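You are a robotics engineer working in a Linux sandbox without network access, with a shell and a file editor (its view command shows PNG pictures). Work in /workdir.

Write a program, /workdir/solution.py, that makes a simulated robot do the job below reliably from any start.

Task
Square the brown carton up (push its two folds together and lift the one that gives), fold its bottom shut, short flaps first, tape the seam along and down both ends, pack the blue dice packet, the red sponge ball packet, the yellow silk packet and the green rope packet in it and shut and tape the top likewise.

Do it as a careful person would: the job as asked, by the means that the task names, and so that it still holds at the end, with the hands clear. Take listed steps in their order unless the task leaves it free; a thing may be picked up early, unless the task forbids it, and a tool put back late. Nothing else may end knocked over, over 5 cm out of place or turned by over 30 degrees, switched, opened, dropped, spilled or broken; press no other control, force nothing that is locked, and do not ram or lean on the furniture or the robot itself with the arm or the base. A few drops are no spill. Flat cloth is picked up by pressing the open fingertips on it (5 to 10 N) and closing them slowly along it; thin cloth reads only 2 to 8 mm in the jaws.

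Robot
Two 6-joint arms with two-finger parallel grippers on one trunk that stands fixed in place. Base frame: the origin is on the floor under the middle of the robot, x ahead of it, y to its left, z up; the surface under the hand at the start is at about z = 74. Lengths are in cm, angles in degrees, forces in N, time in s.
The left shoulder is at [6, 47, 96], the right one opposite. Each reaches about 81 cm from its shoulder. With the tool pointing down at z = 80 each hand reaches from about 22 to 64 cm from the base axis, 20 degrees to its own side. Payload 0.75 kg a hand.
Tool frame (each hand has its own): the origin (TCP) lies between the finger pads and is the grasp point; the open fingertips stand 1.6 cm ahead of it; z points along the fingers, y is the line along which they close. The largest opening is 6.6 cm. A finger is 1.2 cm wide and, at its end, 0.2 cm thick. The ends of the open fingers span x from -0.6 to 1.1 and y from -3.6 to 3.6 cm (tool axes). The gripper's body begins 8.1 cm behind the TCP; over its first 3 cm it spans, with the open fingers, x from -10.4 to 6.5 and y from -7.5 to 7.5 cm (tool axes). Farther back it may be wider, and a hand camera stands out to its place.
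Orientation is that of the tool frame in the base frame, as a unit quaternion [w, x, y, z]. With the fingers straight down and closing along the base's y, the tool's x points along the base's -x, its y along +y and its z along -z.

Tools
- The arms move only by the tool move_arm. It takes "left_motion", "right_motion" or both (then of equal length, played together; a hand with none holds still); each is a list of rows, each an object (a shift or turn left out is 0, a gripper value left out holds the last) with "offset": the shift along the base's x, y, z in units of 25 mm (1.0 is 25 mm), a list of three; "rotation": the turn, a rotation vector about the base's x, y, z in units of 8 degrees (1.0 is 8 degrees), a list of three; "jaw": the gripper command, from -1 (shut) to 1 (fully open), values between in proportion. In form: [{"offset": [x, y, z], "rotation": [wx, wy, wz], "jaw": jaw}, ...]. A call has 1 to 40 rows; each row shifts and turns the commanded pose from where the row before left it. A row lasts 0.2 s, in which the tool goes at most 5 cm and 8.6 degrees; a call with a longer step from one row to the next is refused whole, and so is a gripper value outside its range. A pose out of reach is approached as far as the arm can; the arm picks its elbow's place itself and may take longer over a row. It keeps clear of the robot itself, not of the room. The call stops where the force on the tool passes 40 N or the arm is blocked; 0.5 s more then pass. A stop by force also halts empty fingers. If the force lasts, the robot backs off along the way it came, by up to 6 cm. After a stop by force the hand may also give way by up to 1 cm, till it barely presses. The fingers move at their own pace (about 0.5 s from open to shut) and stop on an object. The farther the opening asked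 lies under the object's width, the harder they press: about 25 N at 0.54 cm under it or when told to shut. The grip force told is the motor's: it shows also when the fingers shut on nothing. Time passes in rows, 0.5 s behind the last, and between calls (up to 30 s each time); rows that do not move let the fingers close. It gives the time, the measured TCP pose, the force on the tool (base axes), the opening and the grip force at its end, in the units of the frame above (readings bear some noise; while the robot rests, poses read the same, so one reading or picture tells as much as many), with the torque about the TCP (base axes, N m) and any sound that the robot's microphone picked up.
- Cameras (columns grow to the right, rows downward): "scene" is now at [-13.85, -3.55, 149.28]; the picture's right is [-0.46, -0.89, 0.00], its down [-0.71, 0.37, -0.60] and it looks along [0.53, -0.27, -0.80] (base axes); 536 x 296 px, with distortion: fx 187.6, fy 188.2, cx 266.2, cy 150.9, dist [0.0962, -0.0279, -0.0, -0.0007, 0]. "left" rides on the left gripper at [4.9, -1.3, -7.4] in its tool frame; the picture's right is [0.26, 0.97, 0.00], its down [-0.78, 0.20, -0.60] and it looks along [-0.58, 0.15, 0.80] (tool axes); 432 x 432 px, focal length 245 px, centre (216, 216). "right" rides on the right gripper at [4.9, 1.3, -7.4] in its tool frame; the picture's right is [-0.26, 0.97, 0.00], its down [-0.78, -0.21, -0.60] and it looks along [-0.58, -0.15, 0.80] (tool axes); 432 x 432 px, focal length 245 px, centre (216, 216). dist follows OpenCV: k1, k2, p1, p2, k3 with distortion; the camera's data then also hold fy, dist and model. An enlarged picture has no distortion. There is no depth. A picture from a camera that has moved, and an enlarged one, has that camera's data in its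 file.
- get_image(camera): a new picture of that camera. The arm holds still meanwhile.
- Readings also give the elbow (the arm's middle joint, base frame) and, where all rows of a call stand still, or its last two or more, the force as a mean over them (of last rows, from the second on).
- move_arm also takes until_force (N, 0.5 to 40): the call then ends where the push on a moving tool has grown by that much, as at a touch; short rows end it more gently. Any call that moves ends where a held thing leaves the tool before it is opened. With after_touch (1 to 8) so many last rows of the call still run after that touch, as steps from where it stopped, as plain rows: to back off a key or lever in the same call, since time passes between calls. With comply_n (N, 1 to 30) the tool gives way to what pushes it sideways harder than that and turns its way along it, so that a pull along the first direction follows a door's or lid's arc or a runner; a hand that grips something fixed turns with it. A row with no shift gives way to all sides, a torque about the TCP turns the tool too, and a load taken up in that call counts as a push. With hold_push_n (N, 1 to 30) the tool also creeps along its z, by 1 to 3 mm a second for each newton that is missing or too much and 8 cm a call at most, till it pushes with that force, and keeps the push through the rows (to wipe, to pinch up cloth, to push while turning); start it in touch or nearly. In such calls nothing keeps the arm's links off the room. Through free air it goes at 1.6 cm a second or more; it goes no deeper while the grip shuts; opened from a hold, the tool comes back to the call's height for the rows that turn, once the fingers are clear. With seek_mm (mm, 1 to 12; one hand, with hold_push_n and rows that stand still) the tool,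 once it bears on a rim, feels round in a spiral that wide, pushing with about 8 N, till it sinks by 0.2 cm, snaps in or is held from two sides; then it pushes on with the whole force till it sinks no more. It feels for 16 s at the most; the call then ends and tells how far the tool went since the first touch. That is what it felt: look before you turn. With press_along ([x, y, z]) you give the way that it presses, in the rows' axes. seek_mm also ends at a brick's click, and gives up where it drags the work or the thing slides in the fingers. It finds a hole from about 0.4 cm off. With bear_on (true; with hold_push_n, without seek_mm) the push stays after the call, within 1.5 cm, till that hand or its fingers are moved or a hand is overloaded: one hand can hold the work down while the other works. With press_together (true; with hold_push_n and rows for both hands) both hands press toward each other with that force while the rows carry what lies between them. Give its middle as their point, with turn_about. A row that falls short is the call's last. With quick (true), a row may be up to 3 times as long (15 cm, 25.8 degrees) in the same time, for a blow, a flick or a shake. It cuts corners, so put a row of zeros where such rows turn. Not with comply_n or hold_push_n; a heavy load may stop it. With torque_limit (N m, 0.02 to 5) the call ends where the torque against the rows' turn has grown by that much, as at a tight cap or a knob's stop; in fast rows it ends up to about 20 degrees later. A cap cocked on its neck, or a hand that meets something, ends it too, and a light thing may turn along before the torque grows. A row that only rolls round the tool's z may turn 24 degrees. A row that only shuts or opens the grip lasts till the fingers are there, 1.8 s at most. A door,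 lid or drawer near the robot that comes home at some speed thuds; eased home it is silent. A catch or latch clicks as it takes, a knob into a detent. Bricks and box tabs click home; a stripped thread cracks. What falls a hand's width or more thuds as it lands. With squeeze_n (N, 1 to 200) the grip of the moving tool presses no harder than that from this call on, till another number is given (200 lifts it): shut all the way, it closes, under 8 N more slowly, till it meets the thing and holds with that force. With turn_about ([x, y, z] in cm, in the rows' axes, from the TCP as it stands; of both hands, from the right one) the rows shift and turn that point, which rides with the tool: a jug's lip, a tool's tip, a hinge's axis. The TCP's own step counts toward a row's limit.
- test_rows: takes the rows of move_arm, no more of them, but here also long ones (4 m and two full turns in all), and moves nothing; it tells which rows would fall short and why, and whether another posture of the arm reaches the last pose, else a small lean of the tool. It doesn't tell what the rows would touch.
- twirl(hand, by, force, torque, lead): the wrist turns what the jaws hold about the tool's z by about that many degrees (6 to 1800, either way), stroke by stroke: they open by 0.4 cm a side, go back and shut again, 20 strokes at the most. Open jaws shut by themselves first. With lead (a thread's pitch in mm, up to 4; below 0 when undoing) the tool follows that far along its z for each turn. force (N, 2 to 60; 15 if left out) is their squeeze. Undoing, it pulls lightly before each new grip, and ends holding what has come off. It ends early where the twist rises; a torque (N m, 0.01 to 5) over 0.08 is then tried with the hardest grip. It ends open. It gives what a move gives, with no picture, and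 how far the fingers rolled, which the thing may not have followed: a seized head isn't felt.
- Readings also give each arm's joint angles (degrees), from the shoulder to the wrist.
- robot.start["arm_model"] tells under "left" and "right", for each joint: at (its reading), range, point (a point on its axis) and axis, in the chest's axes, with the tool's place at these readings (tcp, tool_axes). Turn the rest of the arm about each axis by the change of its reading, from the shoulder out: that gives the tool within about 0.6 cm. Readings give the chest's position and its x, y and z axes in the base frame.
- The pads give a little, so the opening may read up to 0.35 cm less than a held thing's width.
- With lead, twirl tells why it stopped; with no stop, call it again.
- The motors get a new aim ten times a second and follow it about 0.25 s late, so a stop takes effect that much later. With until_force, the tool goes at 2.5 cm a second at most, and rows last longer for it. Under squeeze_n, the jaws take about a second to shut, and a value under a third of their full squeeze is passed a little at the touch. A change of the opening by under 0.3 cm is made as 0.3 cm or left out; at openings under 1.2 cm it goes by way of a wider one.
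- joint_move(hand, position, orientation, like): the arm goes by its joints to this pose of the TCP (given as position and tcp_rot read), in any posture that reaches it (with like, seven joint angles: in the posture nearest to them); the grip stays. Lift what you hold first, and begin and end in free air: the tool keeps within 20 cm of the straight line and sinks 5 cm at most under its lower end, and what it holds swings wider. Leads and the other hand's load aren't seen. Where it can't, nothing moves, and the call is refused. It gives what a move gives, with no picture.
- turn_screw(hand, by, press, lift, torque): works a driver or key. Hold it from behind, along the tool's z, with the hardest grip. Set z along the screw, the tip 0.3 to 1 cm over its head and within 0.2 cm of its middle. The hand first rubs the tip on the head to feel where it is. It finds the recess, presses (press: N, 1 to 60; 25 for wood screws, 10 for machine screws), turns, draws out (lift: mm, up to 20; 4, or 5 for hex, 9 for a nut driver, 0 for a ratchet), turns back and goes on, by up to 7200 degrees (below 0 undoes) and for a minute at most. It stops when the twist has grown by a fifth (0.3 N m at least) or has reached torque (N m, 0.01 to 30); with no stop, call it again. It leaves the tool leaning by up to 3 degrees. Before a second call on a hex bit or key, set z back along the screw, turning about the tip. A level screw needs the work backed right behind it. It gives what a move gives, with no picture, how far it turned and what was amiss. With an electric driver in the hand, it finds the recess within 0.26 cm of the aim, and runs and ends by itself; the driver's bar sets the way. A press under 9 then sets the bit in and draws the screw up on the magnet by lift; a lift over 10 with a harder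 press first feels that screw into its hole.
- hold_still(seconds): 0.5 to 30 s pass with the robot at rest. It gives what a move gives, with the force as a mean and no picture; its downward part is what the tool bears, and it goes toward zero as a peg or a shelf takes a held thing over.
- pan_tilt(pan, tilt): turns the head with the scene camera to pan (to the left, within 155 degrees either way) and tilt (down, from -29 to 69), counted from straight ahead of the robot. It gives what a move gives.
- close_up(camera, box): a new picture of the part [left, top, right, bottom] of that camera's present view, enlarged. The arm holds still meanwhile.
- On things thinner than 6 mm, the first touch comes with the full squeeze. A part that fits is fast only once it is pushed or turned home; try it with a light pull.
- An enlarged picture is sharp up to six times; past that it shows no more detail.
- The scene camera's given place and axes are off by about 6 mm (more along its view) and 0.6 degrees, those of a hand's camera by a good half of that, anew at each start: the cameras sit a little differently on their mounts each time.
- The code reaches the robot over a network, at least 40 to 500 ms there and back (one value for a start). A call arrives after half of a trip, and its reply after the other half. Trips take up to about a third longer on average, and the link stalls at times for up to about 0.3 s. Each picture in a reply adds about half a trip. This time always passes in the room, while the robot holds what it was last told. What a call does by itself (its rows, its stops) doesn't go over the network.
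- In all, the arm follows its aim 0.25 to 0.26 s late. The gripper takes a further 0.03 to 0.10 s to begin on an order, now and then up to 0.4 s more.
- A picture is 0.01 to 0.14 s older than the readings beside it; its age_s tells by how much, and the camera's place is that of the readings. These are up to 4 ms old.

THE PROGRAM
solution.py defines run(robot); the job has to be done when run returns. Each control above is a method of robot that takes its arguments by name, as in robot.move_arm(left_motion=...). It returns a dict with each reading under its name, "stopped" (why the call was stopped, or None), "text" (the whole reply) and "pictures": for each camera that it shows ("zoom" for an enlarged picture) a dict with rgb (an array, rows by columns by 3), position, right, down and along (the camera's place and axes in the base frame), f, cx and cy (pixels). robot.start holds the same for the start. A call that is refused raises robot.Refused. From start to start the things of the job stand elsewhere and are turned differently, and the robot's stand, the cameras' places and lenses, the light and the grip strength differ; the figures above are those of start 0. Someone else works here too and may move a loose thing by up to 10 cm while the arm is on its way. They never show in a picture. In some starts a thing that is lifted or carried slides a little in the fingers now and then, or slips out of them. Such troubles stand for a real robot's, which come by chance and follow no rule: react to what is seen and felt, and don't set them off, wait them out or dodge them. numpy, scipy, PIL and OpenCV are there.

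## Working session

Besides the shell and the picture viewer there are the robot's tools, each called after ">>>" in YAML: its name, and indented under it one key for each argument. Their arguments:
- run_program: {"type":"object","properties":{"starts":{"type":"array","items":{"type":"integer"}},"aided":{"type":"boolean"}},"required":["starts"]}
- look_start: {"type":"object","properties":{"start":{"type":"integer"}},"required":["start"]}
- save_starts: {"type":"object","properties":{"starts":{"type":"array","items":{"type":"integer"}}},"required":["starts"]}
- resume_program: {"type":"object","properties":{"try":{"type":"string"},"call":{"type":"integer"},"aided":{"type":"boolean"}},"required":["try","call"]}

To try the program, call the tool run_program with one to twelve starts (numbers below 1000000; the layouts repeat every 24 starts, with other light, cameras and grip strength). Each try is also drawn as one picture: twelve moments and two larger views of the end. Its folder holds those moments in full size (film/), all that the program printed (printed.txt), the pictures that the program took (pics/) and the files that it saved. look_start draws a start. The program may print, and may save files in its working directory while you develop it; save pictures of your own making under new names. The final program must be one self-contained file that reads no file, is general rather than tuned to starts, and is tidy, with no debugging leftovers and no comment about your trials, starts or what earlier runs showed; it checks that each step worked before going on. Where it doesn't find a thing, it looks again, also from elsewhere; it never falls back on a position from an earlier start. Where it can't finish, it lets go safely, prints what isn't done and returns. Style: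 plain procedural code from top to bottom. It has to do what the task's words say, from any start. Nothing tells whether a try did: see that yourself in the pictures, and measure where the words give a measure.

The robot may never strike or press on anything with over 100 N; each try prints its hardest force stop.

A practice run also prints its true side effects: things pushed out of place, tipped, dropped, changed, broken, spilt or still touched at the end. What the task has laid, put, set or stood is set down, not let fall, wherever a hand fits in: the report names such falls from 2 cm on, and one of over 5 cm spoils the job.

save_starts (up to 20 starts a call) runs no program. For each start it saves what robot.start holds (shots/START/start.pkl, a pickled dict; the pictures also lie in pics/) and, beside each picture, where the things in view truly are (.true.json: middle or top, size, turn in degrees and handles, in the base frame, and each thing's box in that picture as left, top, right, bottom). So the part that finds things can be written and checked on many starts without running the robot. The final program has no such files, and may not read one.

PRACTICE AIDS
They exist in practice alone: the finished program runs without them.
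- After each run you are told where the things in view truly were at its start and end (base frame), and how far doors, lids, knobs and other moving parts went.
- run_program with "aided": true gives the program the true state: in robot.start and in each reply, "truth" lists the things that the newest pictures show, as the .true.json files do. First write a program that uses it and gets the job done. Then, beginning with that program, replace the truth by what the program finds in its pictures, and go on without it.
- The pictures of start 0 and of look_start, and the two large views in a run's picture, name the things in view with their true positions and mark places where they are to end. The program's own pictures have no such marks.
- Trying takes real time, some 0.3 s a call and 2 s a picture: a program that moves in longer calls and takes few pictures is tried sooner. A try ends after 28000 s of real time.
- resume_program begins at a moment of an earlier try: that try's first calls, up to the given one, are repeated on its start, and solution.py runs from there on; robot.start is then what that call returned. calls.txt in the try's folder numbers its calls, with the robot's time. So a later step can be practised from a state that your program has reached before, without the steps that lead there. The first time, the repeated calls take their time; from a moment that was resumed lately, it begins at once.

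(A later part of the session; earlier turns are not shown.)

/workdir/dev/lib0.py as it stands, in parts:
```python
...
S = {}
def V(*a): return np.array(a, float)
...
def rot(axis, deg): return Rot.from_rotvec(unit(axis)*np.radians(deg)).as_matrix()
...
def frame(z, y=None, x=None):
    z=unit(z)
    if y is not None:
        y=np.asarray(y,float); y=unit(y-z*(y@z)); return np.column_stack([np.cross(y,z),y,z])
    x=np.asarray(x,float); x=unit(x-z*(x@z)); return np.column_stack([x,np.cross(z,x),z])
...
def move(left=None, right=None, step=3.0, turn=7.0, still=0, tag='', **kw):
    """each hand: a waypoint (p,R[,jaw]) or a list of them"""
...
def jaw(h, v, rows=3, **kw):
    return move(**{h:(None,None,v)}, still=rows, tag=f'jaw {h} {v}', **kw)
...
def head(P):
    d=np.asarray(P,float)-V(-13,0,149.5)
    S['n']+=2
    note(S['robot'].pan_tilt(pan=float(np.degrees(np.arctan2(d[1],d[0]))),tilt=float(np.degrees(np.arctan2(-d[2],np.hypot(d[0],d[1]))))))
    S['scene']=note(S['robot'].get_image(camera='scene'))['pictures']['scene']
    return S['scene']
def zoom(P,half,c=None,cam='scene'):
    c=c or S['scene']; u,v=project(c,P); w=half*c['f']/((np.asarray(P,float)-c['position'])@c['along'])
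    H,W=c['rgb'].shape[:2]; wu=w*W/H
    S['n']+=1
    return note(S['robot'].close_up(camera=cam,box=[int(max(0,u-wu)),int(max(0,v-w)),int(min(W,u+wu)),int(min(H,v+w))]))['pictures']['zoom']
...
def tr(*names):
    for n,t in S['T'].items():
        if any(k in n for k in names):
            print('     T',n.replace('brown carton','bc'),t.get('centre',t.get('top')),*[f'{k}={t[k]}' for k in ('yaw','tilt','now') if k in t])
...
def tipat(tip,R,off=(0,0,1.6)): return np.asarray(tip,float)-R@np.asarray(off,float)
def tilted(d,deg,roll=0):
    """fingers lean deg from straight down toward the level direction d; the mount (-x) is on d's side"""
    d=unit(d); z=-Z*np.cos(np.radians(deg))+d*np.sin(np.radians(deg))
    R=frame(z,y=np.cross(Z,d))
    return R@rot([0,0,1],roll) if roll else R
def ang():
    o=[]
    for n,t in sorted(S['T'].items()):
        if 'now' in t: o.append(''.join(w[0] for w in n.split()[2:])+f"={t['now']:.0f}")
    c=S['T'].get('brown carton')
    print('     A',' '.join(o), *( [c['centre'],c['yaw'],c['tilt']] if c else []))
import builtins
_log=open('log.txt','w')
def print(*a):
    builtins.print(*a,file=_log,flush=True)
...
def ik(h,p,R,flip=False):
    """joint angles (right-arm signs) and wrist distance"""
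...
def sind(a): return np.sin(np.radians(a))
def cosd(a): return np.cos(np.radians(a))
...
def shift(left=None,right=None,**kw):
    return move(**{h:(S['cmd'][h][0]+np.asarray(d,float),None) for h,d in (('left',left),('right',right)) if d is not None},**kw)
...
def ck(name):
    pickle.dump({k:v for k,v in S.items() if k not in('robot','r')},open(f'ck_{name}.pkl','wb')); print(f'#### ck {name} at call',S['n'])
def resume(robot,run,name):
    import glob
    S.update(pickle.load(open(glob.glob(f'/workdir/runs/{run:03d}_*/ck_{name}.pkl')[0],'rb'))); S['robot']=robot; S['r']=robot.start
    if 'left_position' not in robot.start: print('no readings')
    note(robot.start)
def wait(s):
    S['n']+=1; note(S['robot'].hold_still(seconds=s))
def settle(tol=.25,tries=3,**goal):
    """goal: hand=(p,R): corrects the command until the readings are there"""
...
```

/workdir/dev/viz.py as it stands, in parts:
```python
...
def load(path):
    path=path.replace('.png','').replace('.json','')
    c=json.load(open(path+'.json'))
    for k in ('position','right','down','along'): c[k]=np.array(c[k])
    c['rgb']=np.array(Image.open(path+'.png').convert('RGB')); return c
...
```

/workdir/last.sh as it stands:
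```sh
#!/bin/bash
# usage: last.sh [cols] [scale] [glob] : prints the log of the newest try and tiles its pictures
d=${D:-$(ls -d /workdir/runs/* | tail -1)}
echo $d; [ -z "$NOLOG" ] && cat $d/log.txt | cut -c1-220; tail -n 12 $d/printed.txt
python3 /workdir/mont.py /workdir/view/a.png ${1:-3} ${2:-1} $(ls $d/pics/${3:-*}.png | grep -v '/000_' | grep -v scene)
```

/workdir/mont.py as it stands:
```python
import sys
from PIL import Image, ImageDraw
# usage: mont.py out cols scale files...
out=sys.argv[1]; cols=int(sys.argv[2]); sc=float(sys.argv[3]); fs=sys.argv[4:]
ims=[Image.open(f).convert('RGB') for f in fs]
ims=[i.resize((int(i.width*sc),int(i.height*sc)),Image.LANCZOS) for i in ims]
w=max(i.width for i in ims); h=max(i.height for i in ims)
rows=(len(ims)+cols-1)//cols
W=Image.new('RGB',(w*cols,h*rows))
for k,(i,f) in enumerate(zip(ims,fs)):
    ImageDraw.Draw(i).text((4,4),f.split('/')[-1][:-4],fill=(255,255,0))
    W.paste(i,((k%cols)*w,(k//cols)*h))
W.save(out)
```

View /workdir/start0/pics/000_scene.png

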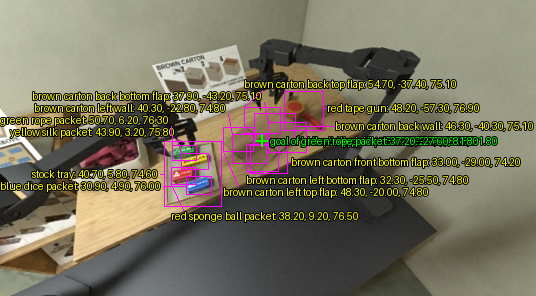

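```bash
cd /workdir; ls runs | tail -8; ls runs/020_start21; python3 - <<'E'
import json,glob
T={}
for f in glob.glob('shots/21/pics/*.true.json'):
    for t in json.load(open(f))['things']: T[t['name']]=t
for n,t in T.items(): print(json.dumps({k:v for k,v in t.items() if k!='box'}))
E
cat runs/020_start21/log.txt | cut -c1-200
```

```text
017_start21
018_start21
019_start21
020_start21
021_start21
022_start21
023_start21
024_start21
calls.txt
ck_held.pkl
ck_square.pkl
film
film.png
log.txt
pics
printed.txt
solution.py
{"name": "brown carton", "centre": [37.4, -4.2, 74.2], "size": [22.0, 10.1, 0.4], "yaw": -88.0, "tilt": 0, "foot_top_z": [74.0, 74.3]}
{"name": "blue dice packet", "centre": [34.2, 18.6, 76.0], "size": [8.5, 4.2, 2.8], "yaw": -86.0, "tilt": 0, "foot_top_z": [74.6, 77.4]}
{"name": "brown carton inside", "top": [33.0, -4.3, 81.8], "size": [20.8, 13.8], "yaw": -88.0}
{"name": "red sponge ball packet", "centre": [40.6, 24.2, 76.5], "size": [7.8, 4.6, 3.8], "yaw": -91.0, "tilt": 0, "foot_top_z": [74.6, 78.4]}
{"name": "yellow silk packet", "centre": [47.3, 19.4, 75.8], "size": [11.0, 3.6, 2.4], "yaw": -87.0, "tilt": 0, "foot_top_z": [74.6, 77.0]}
{"name": "green rope packet", "centre": [53.5, 23.5, 76.3], "size": [9.5, 4.0, 3.4], "yaw": -92.0, "tilt": 0, "foot_top_z": [74.6, 78.0]}
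{"name": "brown carton left bottom flap", "centre": [28.8, -1.0, 74.8], "handles": [[25.9, -3.5, 74.9]], "moves": "turns", "axis": [0.04, -1.0, 0.03], "pivot": [32.6, -0.8, 74.8], "now": 0.0, "shut_open": [90.0, 0.0]}
{"name": "brown carton front bottom flap", "centre": [28.5, -4.5, 74.2], "handles": [[25.4, -1.0, 74.2]], "moves": "turns", "axis": [-0.04, 1.0, 0.0], "pivot": [32.4, -4.4, 74.2], "now": 0.0, "shut_open": [90.0, 0.0]}
{"name": "stock tray", "centre": [43.7, 21.3, 74.6], "size": [21.0, 27.0, 1.3], "yaw": -89.0, "tilt": 0, "foot_top_z": [74.0, 75.3]}
{"name": "brown carton left wall", "centre": [37.3, -0.7, 74.8], "moves": "turns", "axis": [-1.0, -0.04, 0.0], "pivot": [37.6, -8.2, 74.9], "now": 2.0, "shut_open": [90.0, 0.0]}
{"name": "brown carton back bottom flap", "centre": [29.1, -19.5, 75.1], "handles": [[26.2, -23.2, 75.1]], "moves": "turns", "axis": [0.04, -1.0, 0.0], "pivot": [32.9, -19.3, 75.1], "now": 0.0, "shut_open": [90.0, 0.0]}
{"name": "brown carton back wall", "centre": [38.0, -19.2, 75.1], "moves": "turns", "axis": [-1.0, -0.04, 0.0], "pivot": [38.3, -30.2, 74.9], "now": 178.0, "shut_open": [90.0, 0.0]}
{"name": "brown carton left top flap", "centre": [45.8, -0.4, 74.8], "handles": [[48.7, -0.3, 74.8]], "moves": "turns", "axis": [-0.04, 1.0, -0.03], "pivot": [42.0, -0.5, 74.8], "now": 0.0, "shut_open": [90.0, 0.0]}
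{"name": "brown carton front top flap", "centre": [46.3, -3.9, 74.2], "handles": [[49.3, -3.8, 74.2]], "moves": "turns", "axis": [0.04, -1.0, 0.0], "pivot": [42.5, -4.0, 74.2], "now": 0.0, "shut_open": [90.0, 0.0]}
{"name": "brown carton back top flap", "centre": [46.8, -18.8, 75.1], "handles": [[49.8, -18.7, 75.1]], "moves": "turns", "axis": [-0.04, 1.0, 0.0], "pivot": [43.0, -19.0, 75.1], "now": 0.0, "shut_open": [90.0, 0.0]}
{"name": "red tape gun", "centre": [44.3, -37.6, 76.9], "size": [30.7, 12.5, 5.8], "yaw": 12.0, "tilt": 0, "foot_top_z": [74.0, 79.8], "handles": [[35.5, -41.2, 76.9]]}
[8]  t=13.4 | l p[37.4  8.2 76. ] e[0.8 1.3 0.4] a0.8 F[-14.4  21.7  16.3] g0.0 | r p[ 38.3 -30.8  76. ] e[ 0.2 -2.6  0.4] a2.3 F[ -7.7 -19.    1.6] g6.61
span 37.43515431859886
[9] 13 t=16.8 | l p[37.5  8.2 76. ] e[0.9 1.2 0.4] a1.0 F[-10.6  19.4  14.8] g0.0 | r p[ 38.2 -30.5  78. ] e[ 0.1 -2.8 -0.5] a3.5 F[  0.8 -13.5  -7.4] g6.61
     A bbf=0 btf=0 bw=169 fbf=0 ftf=0 lbf=0 ltf=0 lw=11 rbf=-0 [38.2, -4.2, 74.2] -90.0 0
[11] 28 t=19.2 | l p[37.6  8.2 76. ] e[1.  1.3 0.4] a1.4 F[-8.4 17.7 13.6] g0.0 | r p[ 38.3 -29.2  81.9] e[ 0.3 -2.9 -0.2] a3.3 F[  0.2 -13.9  -4. ] g6.61
     A bbf=0 btf=0 bw=154 fbf=0 ftf=0 lbf=0 ltf=0 lw=26 rbf=-0 [38.3, -4.2, 74.2] -90.0 0
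[13] 45 t=20.9 | l p[38.7  7.2 75.9] e[0. 0. 0.] a0.0 F[ 3.1 -2.1  5.1] g0.0 | r p[ 38.7 -28.8  84.7] e[0. 0. 0.] a0.0 F[ 1.8 -1.8  4.3] g6.61 STOP row 5 (left hand): the force on the tool passed its
[14] 60 t=22.8 | l p[39.1  6.5 75.8] e[0. 0. 0.] a0.0 F[ 4.5 -4.   0.6] g0.0 | r p[ 38.7 -29.   85.4] e[0. 0. 0.] a0.0 F[4.8 0.2 1.1] g6.61 STOP row 7 (left hand): the force on the tool passed its
     A bbf=0 btf=0 bw=140 fbf=0 ftf=0 lbf=0 ltf=0 lw=40 rbf=-0 [39.5, -6.0, 74.3] -92.0 1
[16] 76 t=24.8 | l p[39.8  5.6 75.9] e[0. 0. 0.] a0.0 F[ 1.9 -1.8  1.2] g0.0 | r p[ 39.1 -28.9  86.4] e[0. 0. 0.] a0.0 F[3.4 0.5 2.2] g6.61 STOP row 7 (left hand): the force on the tool passed its
     A bbf=0 btf=0 bw=135 fbf=0 ftf=0 lbf=0 ltf=0 lw=45 rbf=-0 [40.0, -7.0, 74.3] -92.0 1
[18] 78 t=28.0 | l p[41.3  3.7 77. ] e[ 4.4  5.1 -1.4] a5.7 F[-6.6 33.7  8.2] g0.0 | r p[ 39.6 -27.8  88.7] e[ 1.6 -3.1  1.4] a4.1 F[ -8.2 -21.8  24.8] g6.61
     A bbf=0 btf=0 bw=115 fbf=0 ftf=0 lbf=0 ltf=0 lw=65 rbf=-0 rw=65 [41.0, -9.3, 74.9] -94.0 4
[20] 85 t=29.2 | l p[41.6  3.7 77.3] e[0. 0. 0.] a0.0 F[-5.   6.8  1.9] g0.0 | r p[ 39.8 -27.3  89.3] e[0. 0. 0.] a0.0 F[5.2 2.8 0.7] g6.61 STOP row 3 (right hand): the force on the tool passed it
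     A bbf=0 btf=0 bw=113 fbf=0 ftf=0 lbf=0 ltf=0 lw=67 rbf=-0 rw=67 [41.1, -9.3, 75.0] -94.0 4
[22] 100 t=32.6 | l p[38.5  1.5 80.1] e[ 1.7  1.1 -1. ] a2.6 F[ 8.5 -2.2 -9.1] g0.0 | r p[ 38.8 -18.3  90.2] e[1.  0.6 3. ] a4.9 F[-4.2 -6.5 29.8] g6.55
     A bbf=0 btf=0 bw=60 fbf=1 ftf=0 lbf=0 ltf=0 lw=120 rbf=-0 rw=120 [39.0, -11.4, 76.7] -90.0 14
#### ck held at call 23
[24]  t=34.9 | l p[36.7  6.8 83.9] e[ 0.1 -0.6 -0.2] a0.4 F[ 7.2 -7.4 -8.3] g0.0
     A bbf=0 btf=0 bw=52 fbf=1 ftf=0 lbf=0 ltf=0 lw=128 rbf=-0 rtf=-0 rw=128 [38.0, -16.3, 74.2] -91.0 0
[27] 112 t=37.9 | r p[ 37.7 -16.5  86.8] e[ 0.  -0.3  0.2] a0.6 F[ -6.9 -10.5   1.4] g6.61
     A bbf=0 btf=0 bw=45 fbf=1 ftf=0 lbf=0 ltf=0 lw=135 rbf=-0 rtf=-0 rw=135 [37.7, -16.0, 74.2] -92.0 0
[29] 124 t=39.3 | r p[ 38.2 -14.5  86.7] e[ 0.7 -0.7  1. ] a1.8 F[ -7.5 -13.3  12.7] g6.58
     A bbf=0 btf=0 bw=45 fbf=1 ftf=0 lbf=0 ltf=0 lw=135 rbf=-0 rtf=-0 rw=135 [38.3, -13.9, 74.2] -94.0 0
[31] 136 t=40.8 | r p[ 38.9 -12.4  86.6] e[ 1.4 -0.6  2.5] a3.7 F[-10.8 -17.   25.1] g6.58
     A bbf=0 btf=0 bw=45 fbf=1 ftf=0 lbf=0 ltf=0 lw=135 rbf=-0 rtf=-0 rw=135 [39.1, -11.8, 74.2] -96.0 0
[33] 147 t=42.1 | r p[ 39.3 -11.3  86.5] e[0. 0. 0.] a0.0 F[ 7.9 11.3  3.7] g6.61 STOP row 4 (right hand): the force on the tool passed it
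     A bbf=0 btf=0 bw=45 fbf=1 ftf=0 lbf=0 ltf=0 lw=135 rbf=-0 rtf=-0 rw=135 [39.5, -10.6, 74.2] -98.0 0
[35] 130 t=43.9 | r p[ 37.7 -14.   86.7] e[0.1 0.4 0.5] a1.1 F[ 8.  11.4  6.6] g6.61
[36] 110 t=46.0 | r p[ 37.6 -19.2  88.8] e[-0.2  0.3 -0.2] a0.8 F[ 9.  11.8 -1.4] g6.58
[37] 90 t=48.2 | r p[ 37.8 -25.1  90.6] e[-0.2  0.4  0.4] a0.8 F[5.  9.4 5.5] g6.58
     A bbf=0 btf=0 bw=76 fbf=1 ftf=2 lbf=0 ltf=0 lw=123 rbf=-0 rtf=-0 rw=104 [38.3, -17.3, 74.3] -97.0 2
     A bbf=0 btf=0 bw=89 fbf=1 ftf=1 lbf=0 ltf=0 lw=91 rbf=-0 rtf=-0 rw=91 [38.3, -17.3, 74.2] -97.0 0
#### ck square at call 41
```

```bash
cd /workdir; D=runs/020_start21 NOLOG=1 ./last.sh 3 0.8
```

```text
runs/020_start21
```

View /workdir/view/a.png

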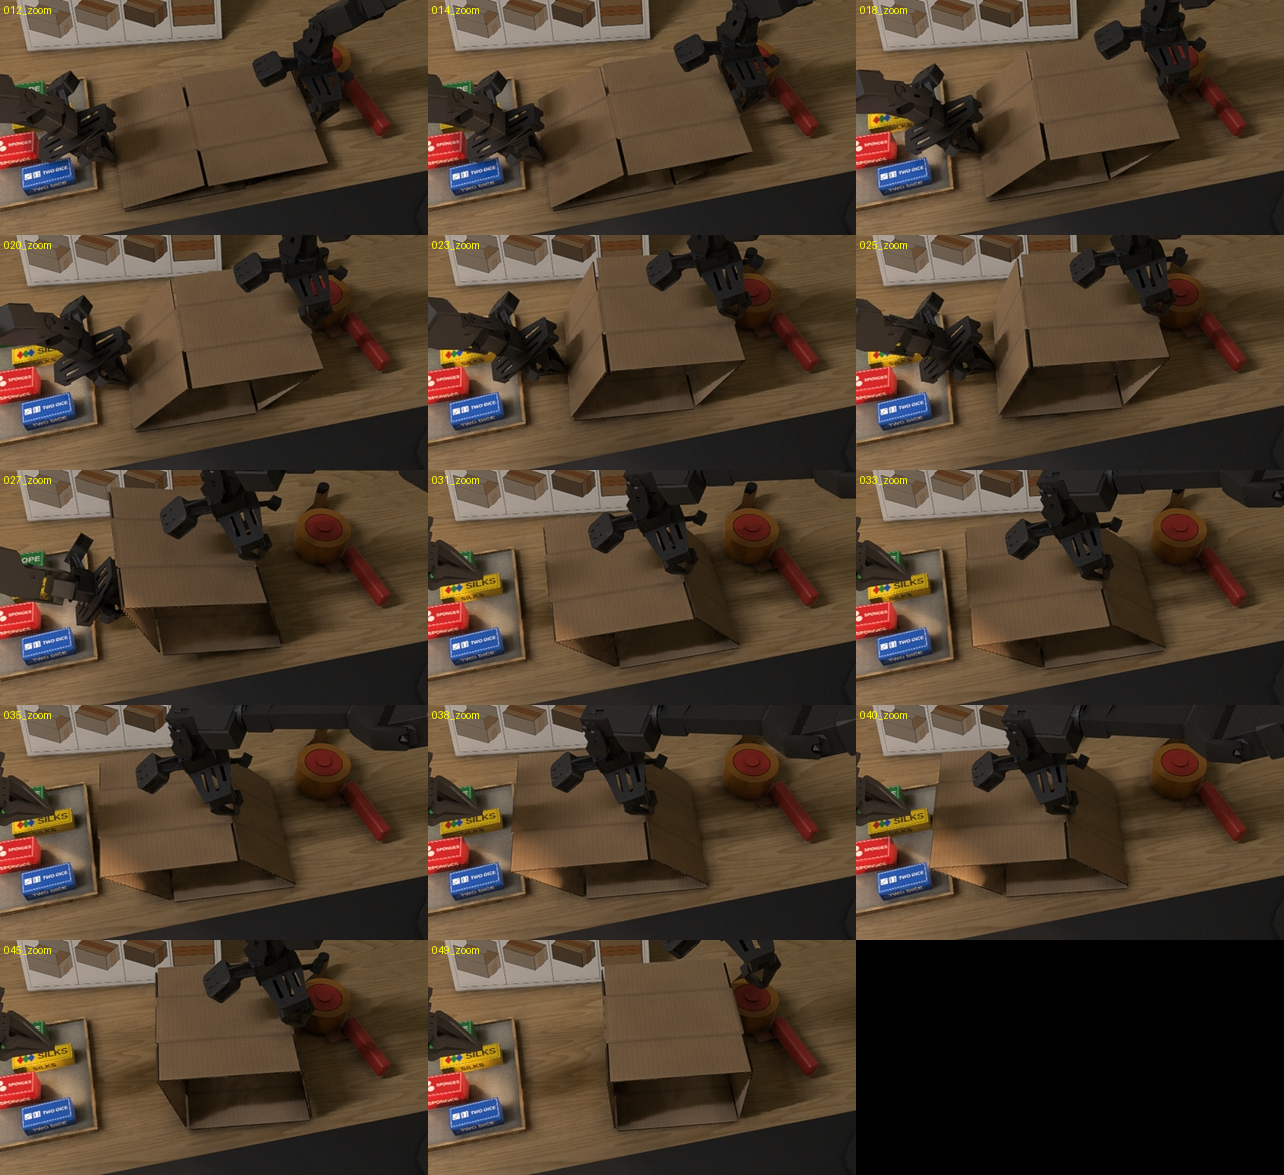

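```bash
cd /workdir; cat > dev/s3.py <<'E'
def standup(M,u,goal,reach=12.45,dbg=True,a0=22,side=1):
    """M: middle of the wall band of the lying tube; the near end goes up"""
    w=np.cross(Z,u)
    def look(t=''):
        if dbg: zoom(M+Z*6,25); ang()
    def RT(a): return frame(w*cosd(a)-Z*sind(a),x=side*u)
    g=-w*(reach-1.6)+Z*7.65
    R=RT(a0)
    print('ik',ik('right',M+g,R),ik('right',goal+Z*23+w*7.65,RT(90)))
    move(right=(M+g+Z*18-w*3,RT(60),1),tag=None)
    move(right=(M+g-w*5.5+Z*3,R),tag='pre')
    settle(right=(M+g-w*4+Z*1.5,R)); head(M); look()
    shift(right=w*4-Z*1.5,step=1); look()
    jaw('right',-1,5); look()
    corners=[(a,b) for a in(-reach,12.45) for b in(-7.85,7.85)]
    way=[]
    for k,a in enumerate(np.linspace(10,90,9)):
        B=rot(-u,a)
        low=max(-(B@(w*c[0]+Z*c[1]))[2] for c in corners)
        c=M+(goal-M)*(a/90); c[2]=74+low+(0.6 if a<90 else 0.2)
        way.append((c+B@g,RT(max(a,a0))))
    move(right=way[:3],step=1.5,turn=5); look()
    move(right=way[3:6],step=1.5,turn=5); look()
    move(right=way[6:],step=1.5,turn=5,still=2); look()
    jaw('right',0.3,3); shift(right=Z*10,tag=None); look()
def run(robot):
    resume(robot,20,'square')
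    c=S['T']['brown carton']; u=rot(Z,c['yaw'])[:,0]; M=V(*c['centre'][:2],81.85)
    standup(M,u,V(40,-15,0))
    tr('carton')
    ck('stood')
E
cat dev/lib0.py dev/s3.py > solution.py
python3 - <<'E'
exec(open('/workdir/dev/lib0.py').read().replace("_log=open('log.txt','w')","import sys;_log=sys.stdout"))
u=rot(Z,-97)[:,0]; w=np.cross(Z,u); M=V(38.3,-17.3,81.85); print(rot(-u,90)@(-w))
for side in (1,-1):
  for a,p in ((22,M-w*11+Z*7.65),(22,M-w*16+Z*10),(60,M-w*14+Z*25),(90,V(47,-15,97))):
    print(side,a,ik('right',p,frame(w*cosd(a)-Z*sind(a),x=side*u)))
E
```

```text
[ 0. -0.  1.]
1 22 (array([ 84.8,  21.4, 124.2, -75.7,  73. ,  53.9]), np.float64(33.44671117813147))
1 22 (array([ 93.3,  18.3, 122.7, -68.2,  79.3,  50.9]), np.float64(34.1258932872524))
1 60 (array([ 75.4,  -4.1,  98.3, -30. ,  82.6,  -4.5]), np.float64(43.91493159273074))
1 90 (array([ 38. ,  34.8,  55.7,  -0. ,  89.5, -45. ]), np.float64(56.07798944327445))
-1 22 (array([  84.8,   21.4,  124.2,  -75.7,   73. , -126.1]), np.float64(33.44671117813147))
-1 22 (array([  93.3,   18.3,  122.7,  -68.2,   79.3, -129.1]), np.float64(34.1258932872524))
-1 60 (array([ 75.4,  -4.1,  98.3, -30. ,  82.6, 175.5]), np.float64(43.91493159273074))
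-1 90 (array([ 38. ,  34.8,  55.7,  -0. ,  89.5, 135. ]), np.float64(56.07798944327445))
```

>>> resume_program:
  try: "020_start21"
  call: 41
  aided: true

```text
start 21: the program ran to its end; ended at 76 s after 20 calls; force stops 0; side effects: none; picture: runs/025_start21/film.png
truly, at the start (base frame, cm): brown carton middle [37.4, -4.2, 74.2], turned -88.0 degrees; blue dice packet middle [34.2, 18.6, 76.0], turned -86.0 degrees; brown carton inside top [33.0, -4.3, 81.8], turned -88.0 degrees; red sponge ball packet middle [40.6, 24.2, 76.5], turned -91.0 degrees; yellow silk packet middle [47.3, 19.4, 75.8], turned -87.0 degrees; green rope packet middle [53.5, 23.5, 76.3], turned -92.0 degrees; brown carton left bottom flap middle [28.8, -1.0, 74.8], turned to 0.0 degrees (shut 90.0, open 0.0); brown carton front bottom flap middle [28.5, -4.5, 74.2], turned to 0.0 degrees (shut 90.0, open 0.0); stock tray middle [43.7, 21.3, 74.6], turned -89.0 degrees; brown carton left wall middle [37.3, -0.7, 74.8], turned to 2.0 degrees (shut 90.0, open 0.0); brown carton back bottom flap middle [29.1, -19.5, 75.1], turned to 0.0 degrees (shut 90.0, open 0.0); brown carton back wall middle [38.0, -19.2, 75.1], turned to 178.0 degrees (shut 90.0, open 0.0); brown carton left top flap middle [45.8, -0.4, 74.8], turned to 0.0 degrees (shut 90.0, open 0.0); brown carton front top flap middle [46.3, -3.9, 74.2], turned to 0.0 degrees (shut 90.0, open 0.0); brown carton back top flap middle [46.8, -18.8, 75.1], turned to 0.0 degrees (shut 90.0, open 0.0); red tape gun middle [44.3, -37.6, 76.9], turned 12.0 degrees
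truly, at the end (base frame, cm): brown carton middle [32.4, -13.3, 86.6], turned -98.0 degrees; blue dice packet middle [34.2, 18.6, 76.0], turned -86.0 degrees; brown carton inside top [40.0, -14.4, 91.1], turned -98.0 degrees; red sponge ball packet middle [40.6, 24.2, 76.5], turned -91.0 degrees; yellow silk packet middle [47.3, 19.4, 75.8], turned -87.0 degrees; green rope packet middle [53.5, 23.5, 76.3], turned -92.0 degrees; brown carton back bottom flap middle [47.5, -15.8, 95.5], turned to 1.1 degrees (shut 90.0, open 0.0); brown carton right bottom flap middle [38.4, -25.6, 95.1], turned to -0.0 degrees (shut 90.0, open 0.0); brown carton left bottom flap middle [41.6, -3.5, 95.1], turned to 0.0 degrees (shut 90.0, open 0.0); brown carton front bottom flap middle [32.5, -13.3, 95.5], turned to 0.8 degrees (shut 90.0, open 0.0); brown carton left wall middle [41.6, -3.5, 86.6], turned to 88.8 degrees (shut 90.0, open 0.0); brown carton back wall middle [47.6, -15.8, 86.6], turned to 91.2 degrees (shut 90.0, open 0.0); stock tray middle [43.7, 21.3, 74.6], turned -89.0 degrees; brown carton left top flap middle [41.6, -3.5, 78.2], turned to 0.0 degrees (shut 90.0, open 0.0); brown carton right wall middle [38.4, -25.6, 86.6], turned to 88.8 degrees (shut 90.0, open 0.0); brown carton back top flap middle [47.6, -15.8, 77.8], turned to 0.0 degrees (shut 90.0, open 0.0)
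truly, parts that move: brown carton left bottom flap turns from 90 (shut) to 0 (open) degrees: 0 at the start, 0 to 0 on the way, 0 at the end; brown carton front bottom flap turns from 90 (shut) to 0 (open) degrees: 0 at the start, 0 to 0.8 on the way, 0.8 at the end; brown carton left wall turns from 90 (shut) to 0 (open) degrees: 2 at the start, 2 to 92.3 on the way, 88.8 at the end; brown carton back bottom flap turns from 90 (shut) to 0 (open) degrees: 0 at the start, -2.2 to 1.2 on the way, 1.1 at the end; brown carton back wall turns from 90 (shut) to 0 (open) degrees: 178 at the start, 87.7 to 178 on the way, 91.2 at the end; brown carton left top flap turns from 90 (shut) to 0 (open) degrees: 0 at the start, 0 to 0 on the way, 0 at the end; brown carton front top flap turns from 90 (shut) to 0 (open) degrees: 0 at the start, 0 to 0 on the way, 0 at the end; brown carton back top flap turns from 90 (shut) to 0 (open) degrees: 0 at the start, 0 to 0 on the way, 0 at the end
```

```bash
cd /workdir; ./last.sh 3 0.8
```

```text
/workdir/runs/025_start21
ik (array([ 84.6,  21.4, 124.2, -75.9,  72.9,  53.8]), np.float64(33.442221016557795)) (array([ 36.8, 124.4,  11.3,  -0. ,  44.4, -46.2]), np.float64(74.21158048143602))
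[43] pre t=59.0 | r p[ 22.2 -15.5  93.3] e[ 0.1 -0.2  0.8] a1.0 F[1.5 1.4 2.8] g6.61
     A bbf=0 btf=0 bw=89 fbf=1 ftf=1 lbf=0 ltf=0 lw=91 rbf=-0 rtf=-0 rw=91 [38.3, -17.3, 74.2] -97.0 0
[49]  t=63.4 | r p[ 27.5 -15.8  89.5] e[ 0.  -0.1  0.8] a0.7 F[-1.4  0.2  4.4] g6.61
     A bbf=0 btf=0 bw=89 fbf=1 ftf=1 lbf=0 ltf=0 lw=91 rbf=-0 rtf=-0 rw=91 [38.3, -17.3, 74.2] -97.0 0
[51] jaw right -1 t=65.7 | r p[ 27.6 -15.5  90.1] e[0.1 0.2 1.4] a2.5 F[-2.5 -0.3 10.9] g1.07
     A bbf=-1 btf=0 bw=88 fbf=1 ftf=1 lbf=0 ltf=0 lw=92 rbf=-0 rtf=-0 rw=92 [38.3, -17.3, 74.2] -97.0 0
[53]  t=68.4 | r p[ 33.3 -16.1  99.2] e[ 0.  -0.3 -0.4] a1.7 F[ 0.1  1.4 -6.2] g0.23
     A bbf=-2 btf=0 bw=91 fbf=1 ftf=1 lbf=0 ltf=0 lw=89 rbf=-0 rtf=-0 rw=89 [35.7, -16.3, 80.0] -97.0 28
[55]  t=70.2 | r p[ 40.7 -16.2 102.6] e[ 0.  -0.3  0.1] a0.5 F[-5.9 -8.5 -3.8] g0.23
     A bbf=-2 btf=0 bw=90 fbf=1 ftf=1 lbf=0 ltf=0 lw=90 rbf=-0 rtf=-0 rw=90 [33.4, -14.5, 84.8] -98.0 58
[57]  t=72.7 | r p[ 47.8 -16.2  97.9] e[ 0.2 -0.3  0.4] a0.6 F[-10.5  -7.9   0.4] g0.23
     A bbf=1 btf=0 bw=91 fbf=1 ftf=1 lbf=0 ltf=0 lw=89 rbf=-0 rtf=-0 rw=89 [32.6, -13.3, 86.8] -98.0 91
[59] jaw right 0.3 t=74.8 | r p[ 47.7 -16.2  97.9] e[ 0.1 -0.3  0.4] a0.5 F[-9.9 -5.5 -3.5] g4.23
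     A bbf=1 btf=0 bw=91 fbf=1 ftf=1 lbf=0 ltf=0 lw=89 rbf=-0 rtf=-0 rw=89 [32.4, -13.3, 86.6] -98.0 90
     T bc [32.4, -13.3, 86.6] yaw=-98.0 tilt=90
     T bc inside [40.0, -14.4, 91.1] yaw=-98.0
     T bc left bottom flap [41.6, -3.5, 95.1] now=0.0
     T bc front bottom flap [32.5, -13.3, 95.5] now=0.8
     T bc left wall [41.6, -3.5, 86.6] now=88.8
     T bc back bottom flap [47.5, -15.8, 95.5] now=1.1
     T bc back wall [47.6, -15.8, 86.6] now=91.2
     T bc left top flap [41.6, -3.5, 78.2] now=0.0
     T bc front top flap [47.1, -18.4, 74.3] now=1.2
     T bc back top flap [47.6, -15.8, 77.8] now=0.0
     T bc right bottom flap [38.4, -25.6, 95.1] now=-0.0
     T bc right wall [38.4, -25.6, 86.6] now=88.8
     T bc right top flap [38.4, -25.6, 78.2] now=-0.0
#### ck stood at call 61
```

View /workdir/view/a.png

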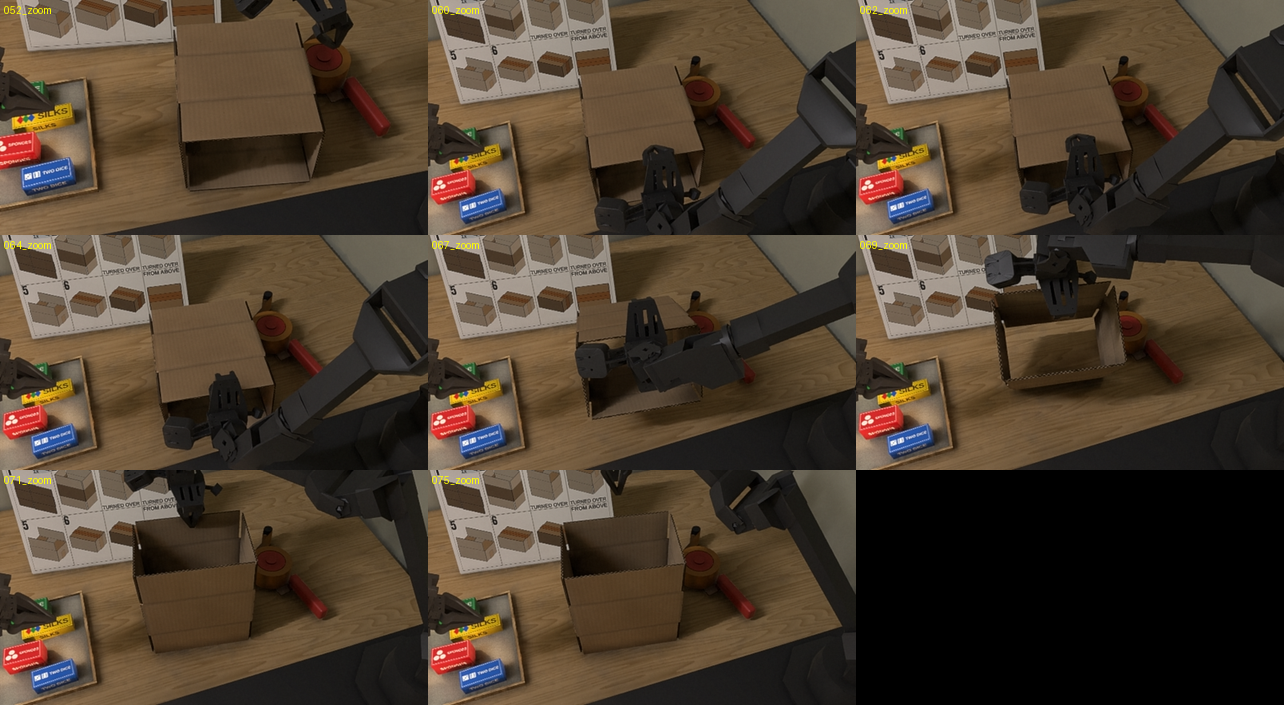

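```bash
cd /workdir; cat > dev/e14.py <<'E'
def run(robot):
    resume(robot,25,'stood')
    M=V(40,-14.4,91.6); u=rot(Z,-98)[:,0]; w=np.cross(Z,u)
    def look(t=''):
        zoom(M,20); ang()
    zoom(V(68,-12,86),14)
    RL=tilted(u,20,180); RR=tilted(-u,20,180)
    def tip(s,a,r,off=.5):
        n=-s*u
        return M+s*u*11+r*(Z*cosd(a)+n*sind(a))+off*(-n*cosd(a)+Z*sind(a))
    def both(As,r=5,off=.5,**kw):
        return move(left=[(tipat(tip(-1,a,r,off),RL),RL,-1) for a in As],right=[(tipat(tip(1,a,r,off),RR),RR,-1) for a in As],tag=str(As[-1]),**kw)
    print(ik('left',tipat(tip(-1,0,5,3),RL),RL),ik('right',tipat(tip(1,0,5,3),RR),RR))
    both([0],12,3.5); both([0],5,3.5)
    settle(left=S['cmd']['left'],right=S['cmd']['right']); look()
    both([0,15,30],step=1); look()
    both([45,60],step=1); look()
    both([75,90],step=1); look()
    both([90],5,6); look(); wait(3); look()
    both([90,105,120],step=1); look()
    both([90],5,6); look(); wait(3); look()
    both([90,105,120,135],4.5,step=1); look(); wait(4); look()
    both([90],5,6); look(); wait(3); look()
    both([90],3,16); look()
    ck('short')
E
cat dev/lib0.py dev/e14.py > solution.py
```

```text
(no output)
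```

>>> resume_program:
  try: "025_start21"
  call: 61
  aided: true

```text
start 21: the program ran to its end; ended at 107 s after 32 calls; force stops 0; side effects: none; picture: runs/026_start21/film.png
truly, at the start (base frame, cm): brown carton middle [37.4, -4.2, 74.2], turned -88.0 degrees; blue dice packet middle [34.2, 18.6, 76.0], turned -86.0 degrees; brown carton inside top [33.0, -4.3, 81.8], turned -88.0 degrees; red sponge ball packet middle [40.6, 24.2, 76.5], turned -91.0 degrees; yellow silk packet middle [47.3, 19.4, 75.8], turned -87.0 degrees; green rope packet middle [53.5, 23.5, 76.3], turned -92.0 degrees; brown carton left bottom flap middle [28.8, -1.0, 74.8], turned to 0.0 degrees (shut 90.0, open 0.0); brown carton front bottom flap middle [28.5, -4.5, 74.2], turned to 0.0 degrees (shut 90.0, open 0.0); stock tray middle [43.7, 21.3, 74.6], turned -89.0 degrees; brown carton left wall middle [37.3, -0.7, 74.8], turned to 2.0 degrees (shut 90.0, open 0.0); brown carton back bottom flap middle [29.1, -19.5, 75.1], turned to 0.0 degrees (shut 90.0, open 0.0); brown carton back wall middle [38.0, -19.2, 75.1], turned to 178.0 degrees (shut 90.0, open 0.0); brown carton left top flap middle [45.8, -0.4, 74.8], turned to 0.0 degrees (shut 90.0, open 0.0); brown carton front top flap middle [46.3, -3.9, 74.2], turned to 0.0 degrees (shut 90.0, open 0.0); brown carton back top flap middle [46.8, -18.8, 75.1], turned to 0.0 degrees (shut 90.0, open 0.0); red tape gun middle [44.3, -37.6, 76.9], turned 12.0 degrees
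truly, at the end (base frame, cm): brown carton middle [32.4, -13.3, 86.6], turned -98.0 degrees; blue dice packet middle [34.2, 18.6, 76.0], turned -86.0 degrees; brown carton inside top [40.0, -14.4, 91.1], turned -98.0 degrees; red sponge ball packet middle [40.6, 24.2, 76.5], turned -91.0 degrees; yellow silk packet middle [47.3, 19.4, 75.8], turned -87.0 degrees; green rope packet middle [53.5, 23.5, 76.3], turned -92.0 degrees; brown carton left bottom flap middle [41.6, -3.5, 95.1], turned to 0.0 degrees (shut 90.0, open 0.0); brown carton right bottom flap middle [38.4, -25.6, 95.1], turned to -0.0 degrees (shut 90.0, open 0.0); brown carton back bottom flap middle [47.5, -15.8, 95.5], turned to 1.1 degrees (shut 90.0, open 0.0); brown carton left wall middle [41.6, -3.5, 86.6], turned to 88.8 degrees (shut 90.0, open 0.0); brown carton front bottom flap middle [32.5, -13.3, 95.5], turned to 0.8 degrees (shut 90.0, open 0.0); brown carton right wall middle [38.4, -25.6, 86.6], turned to 88.8 degrees (shut 90.0, open 0.0); brown carton back wall middle [47.6, -15.8, 86.6], turned to 91.2 degrees (shut 90.0, open 0.0); brown carton left top flap middle [41.6, -3.5, 78.2], turned to 0.0 degrees (shut 90.0, open 0.0); brown carton right top flap middle [38.4, -25.6, 78.2], turned to -0.0 degrees (shut 90.0, open 0.0); brown carton front top flap middle [32.5, -13.3, 77.8], turned to 1.3 degrees (shut 90.0, open 0.0)
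truly, parts that move: brown carton left bottom flap turns from 90 (shut) to 0 (open) degrees: 0 at the start, 0 to 0 on the way, 0 at the end; brown carton front bottom flap turns from 90 (shut) to 0 (open) degrees: 0 at the start, 0 to 0.8 on the way, 0.8 at the end; brown carton left wall turns from 90 (shut) to 0 (open) degrees: 2 at the start, 2 to 92.3 on the way, 88.8 at the end; brown carton back bottom flap turns from 90 (shut) to 0 (open) degrees: 0 at the start, -2.2 to 1.2 on the way, 1.1 at the end; brown carton back wall turns from 90 (shut) to 0 (open) degrees: 178 at the start, 87.7 to 178 on the way, 91.2 at the end; brown carton left top flap turns from 90 (shut) to 0 (open) degrees: 0 at the start, 0 to 0 on the way, 0 at the end; brown carton front top flap turns from 90 (shut) to 0 (open) degrees: 0 at the start, 0 to 1.3 on the way, 1.3 at the end; brown carton back top flap turns from 90 (shut) to 0 (open) degrees: 0 at the start, 0 to 0 on the way, 0 at the end
```

```bash
cd /workdir; ./last.sh 3 0.8
```

```text
/workdir/runs/026_start21
(array([ -47.4,   42.9,   41.5,  -15.4,   82.9, -129.2]), np.float64(58.490948644743135)) (array([ 20.2,  -2.7, 110.9,  19.7,  63.4, 110.6]), np.float64(39.09889271433791))
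[63] 0 t=80.6 | l p[ 40.6   4.6 101.8] e[-1.5  4.1 -3.3] a27.7 F[-9.9 10.  -5.6] g0.0 | r p[ 41.  -24.8 105.2] e[0. 0. 0.] a0.0 F[10.8  6.5  3.1] g0.0
     >> right hand out of reach, approached as far as the arm can: row 18 (row 18: joint 6 at its end (1 is at the shoulder); short by 0.4 cm and 3.0 degrees)
[64] 0 t=81.4 | l p[ 40.8   4.5 101.5] e[-1.3  4.   3.4] a27.9 F[ 1.2 -1.4  5.2] g0.0 | r p[ 41.  -24.8 105.2] e[0. 0. 0.] a0.0 F[10.2  6.3  2.5] g0.0
     >> right hand out of reach, approached as far as the arm can: row 1 (row 1: joint 6 at its end (1 is at the shoulder); short by 1.0 cm and 6.0 degrees)
     A bbf=1 btf=0 bw=91 fbf=1 ftf=1 lbf=0 ltf=0 lw=89 rbf=-0 rtf=-0 rw=89 [32.4, -13.3, 86.6] -98.0 90
[68] 30 t=84.5 | l p[42.   0.6 97. ] e[ 0.7  5.6 -0.7] a2.9 F[ 18.4 -19.4   3.8] g0.0 | r p[ 40.9 -24.8 105.2] e[0. 0. 0.] a0.0 F[10.8  5.   4.3] g0.0
     >> right hand out of reach, approached as far as the arm can: row 1 (row 1: joint 6 at its end (1 is at the shoulder); short by 0.8 cm and 6.0 degrees)
     A bbf=1 btf=0 bw=91 fbf=1 ftf=1 lbf=0 ltf=0 lw=89 rbf=-0 rtf=-0 rw=89 [32.4, -13.3, 86.6] -98.0 90
[70] 60 t=85.3 | l p[41.9  0.5 97. ] e[0.9 7.5 1. ] a3.0 F[ 13.3 -14.5   2.1] g0.0 | r p[ 40.8 -24.8 105.2] e[0. 0. 0.] a0.0 F[6.9 2.5 0.7] g0.0
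     >> right hand out of reach, approached as far as the arm can: row 1 (row 1: joint 6 at its end (1 is at the shoulder); short by 0.9 cm and 6.0 degrees)
     A bbf=1 btf=0 bw=91 fbf=1 ftf=1 lbf=0 ltf=0 lw=89 rbf=-0 rtf=-0 rw=89 [32.4, -13.3, 86.6] -98.0 90
[72] 90 t=86.2 | l p[41.9  0.5 97. ] e[1.  8.4 3.4] a3.0 F[ 11.6 -11.1   1.2] g0.0 | r p[ 40.8 -24.6 105.1] e[0. 0. 0.] a0.0 F[10.9  4.6  3.7] g0.0
     >> right hand out of reach, approached as far as the arm can: row 1 (row 1: joint 6 at its end (1 is at the shoulder); short by 0.8 cm and 5.0 degrees)
     A bbf=1 btf=0 bw=91 fbf=1 ftf=1 lbf=0 ltf=0 lw=89 rbf=-0 rtf=-0 rw=89 [32.4, -13.3, 86.6] -98.0 90
[74] 90 t=87.0 | l p[41.9  0.5 97.3] e[ 1.   8.4 -1.8] a3.1 F[-2.4  2.4 -7. ] g0.0 | r p[ 40.8 -24.5 105.1] e[0. 0. 0.] a0.0 F[10.  5.  4.] g0.0
     >> right hand out of reach, approached as far as the arm can: row 1 (row 1: joint 6 at its end (1 is at the shoulder); short by 0.7 cm and 6.0 degrees)
     A bbf=1 btf=0 bw=91 fbf=1 ftf=1 lbf=0 ltf=0 lw=89 rbf=-0 rtf=-0 rw=89 [32.4, -13.3, 86.6] -98.0 90
     A bbf=1 btf=0 bw=91 fbf=1 ftf=1 lbf=0 ltf=0 lw=89 rbf=-0 rtf=-0 rw=89 [32.4, -13.3, 86.6] -98.0 90
[78] 120 t=91.7 | l p[41.9  0.5 97.3] e[1.  8.  6.3] a3.2 F[ 15.3 -15.3   4. ] g0.0 | r p[ 40.7 -24.4 105. ] e[0. 0. 0.] a0.0 F[11.3  5.6  3.6] g0.0
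     >> right hand out of reach, approached as far as the arm can: row 1 (row 1: joint 6 at its end (1 is at the shoulder); short by 0.8 cm and 4.0 degrees)
     A bbf=1 btf=0 bw=91 fbf=1 ftf=1 lbf=0 ltf=0 lw=89 rbf=-0 rtf=-0 rw=89 [32.4, -13.3, 86.6] -98.0 90
[80] 90 t=92.6 | l p[41.8  0.6 98.1] e[ 0.9  8.5 -1. ] a3.4 F[-2.2  2.7 -5.2] g0.0 | r p[ 40.6 -24.2 105. ] e[0. 0. 0.] a0.0 F[4.7 2.1 0.5] g0.0
     >> right hand out of reach, approached as far as the arm can: row 1 (row 1: joint 6 at its end (1 is at the shoulder); short by 0.7 cm and 6.0 degrees)
     A bbf=1 btf=0 bw=91 fbf=1 ftf=1 lbf=0 ltf=0 lw=89 rbf=-0 rtf=-0 rw=89 [32.4, -13.3, 86.6] -98.0 90
     A bbf=1 btf=0 bw=91 fbf=1 ftf=1 lbf=0 ltf=0 lw=89 rbf=-0 rtf=-0 rw=89 [32.4, -13.3, 86.6] -98.0 90
[84] 135 t=97.1 | l p[41.9  0.5 98. ] e[0.8 7.  7.8] a3.3 F[ 14.4 -15.2   3.9] g0.0 | r p[ 40.5 -24.  104.9] e[0. 0. 0.] a0.0 F[8.5 4.  3.7] g0.0
     >> right hand out of reach, approached as far as the arm can: row 1 (row 1: joint 6 at its end (1 is at the shoulder); short by 0.9 cm and 4.0 degrees)
     A bbf=1 btf=0 bw=91 fbf=1 ftf=1 lbf=0 ltf=0 lw=89 rbf=-0 rtf=-0 rw=89 [32.4, -13.3, 86.6] -98.0 90
     A bbf=1 btf=0 bw=91 fbf=1 ftf=1 lbf=0 ltf=0 lw=89 rbf=-0 rtf=-0 rw=89 [32.4, -13.3, 86.6] -98.0 90
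[88] 90 t=102.8 | l p[41.8  0.5 99.2] e[0.9 8.4 0.1] a3.4 F[-7.2  8.3 -6.8] g0.0 | r p[ 40.3 -23.9 104.9] e[0. 0. 0.] a0.0 F[5.2 1.8 1.4] g0.0
     >> right hand out of reach, approached as far as the arm can: row 1 (row 1: joint 6 at its end (1 is at the shoulder); short by 0.6 cm and 6.0 degrees)
     A bbf=1 btf=0 bw=91 fbf=1 ftf=1 lbf=0 ltf=0 lw=89 rbf=-0 rtf=-0 rw=89 [32.4, -13.3, 86.6] -98.0 90
     A bbf=1 btf=0 bw=91 fbf=1 ftf=1 lbf=0 ltf=0 lw=89 rbf=-0 rtf=-0 rw=89 [32.4, -13.3, 86.6] -98.0 90
[92] 90 t=107.3 | l p[ 41.7   0.5 100.9] e[ 0.6  6.4 -8.2] a3.9 F[-13.3  15.6  -6.1] g0.0 | r p[ 40.3 -23.9 104.9] e[0. 0. 0.] a0.0 F[3.3 2.3 1.4] g0.0
     >> right hand out of reach, approached as far as the arm can: row 1 (row 1: joint 6 at its end (1 is at the shoulder); short by 0.5 cm and 6.0 degrees)
     A bbf=1 btf=0 bw=91 fbf=1 ftf=1 lbf=0 ltf=0 lw=89 rbf=-0 rtf=-0 rw=89 [32.4, -13.3, 86.6] -98.0 90
#### ck short at call 93
```

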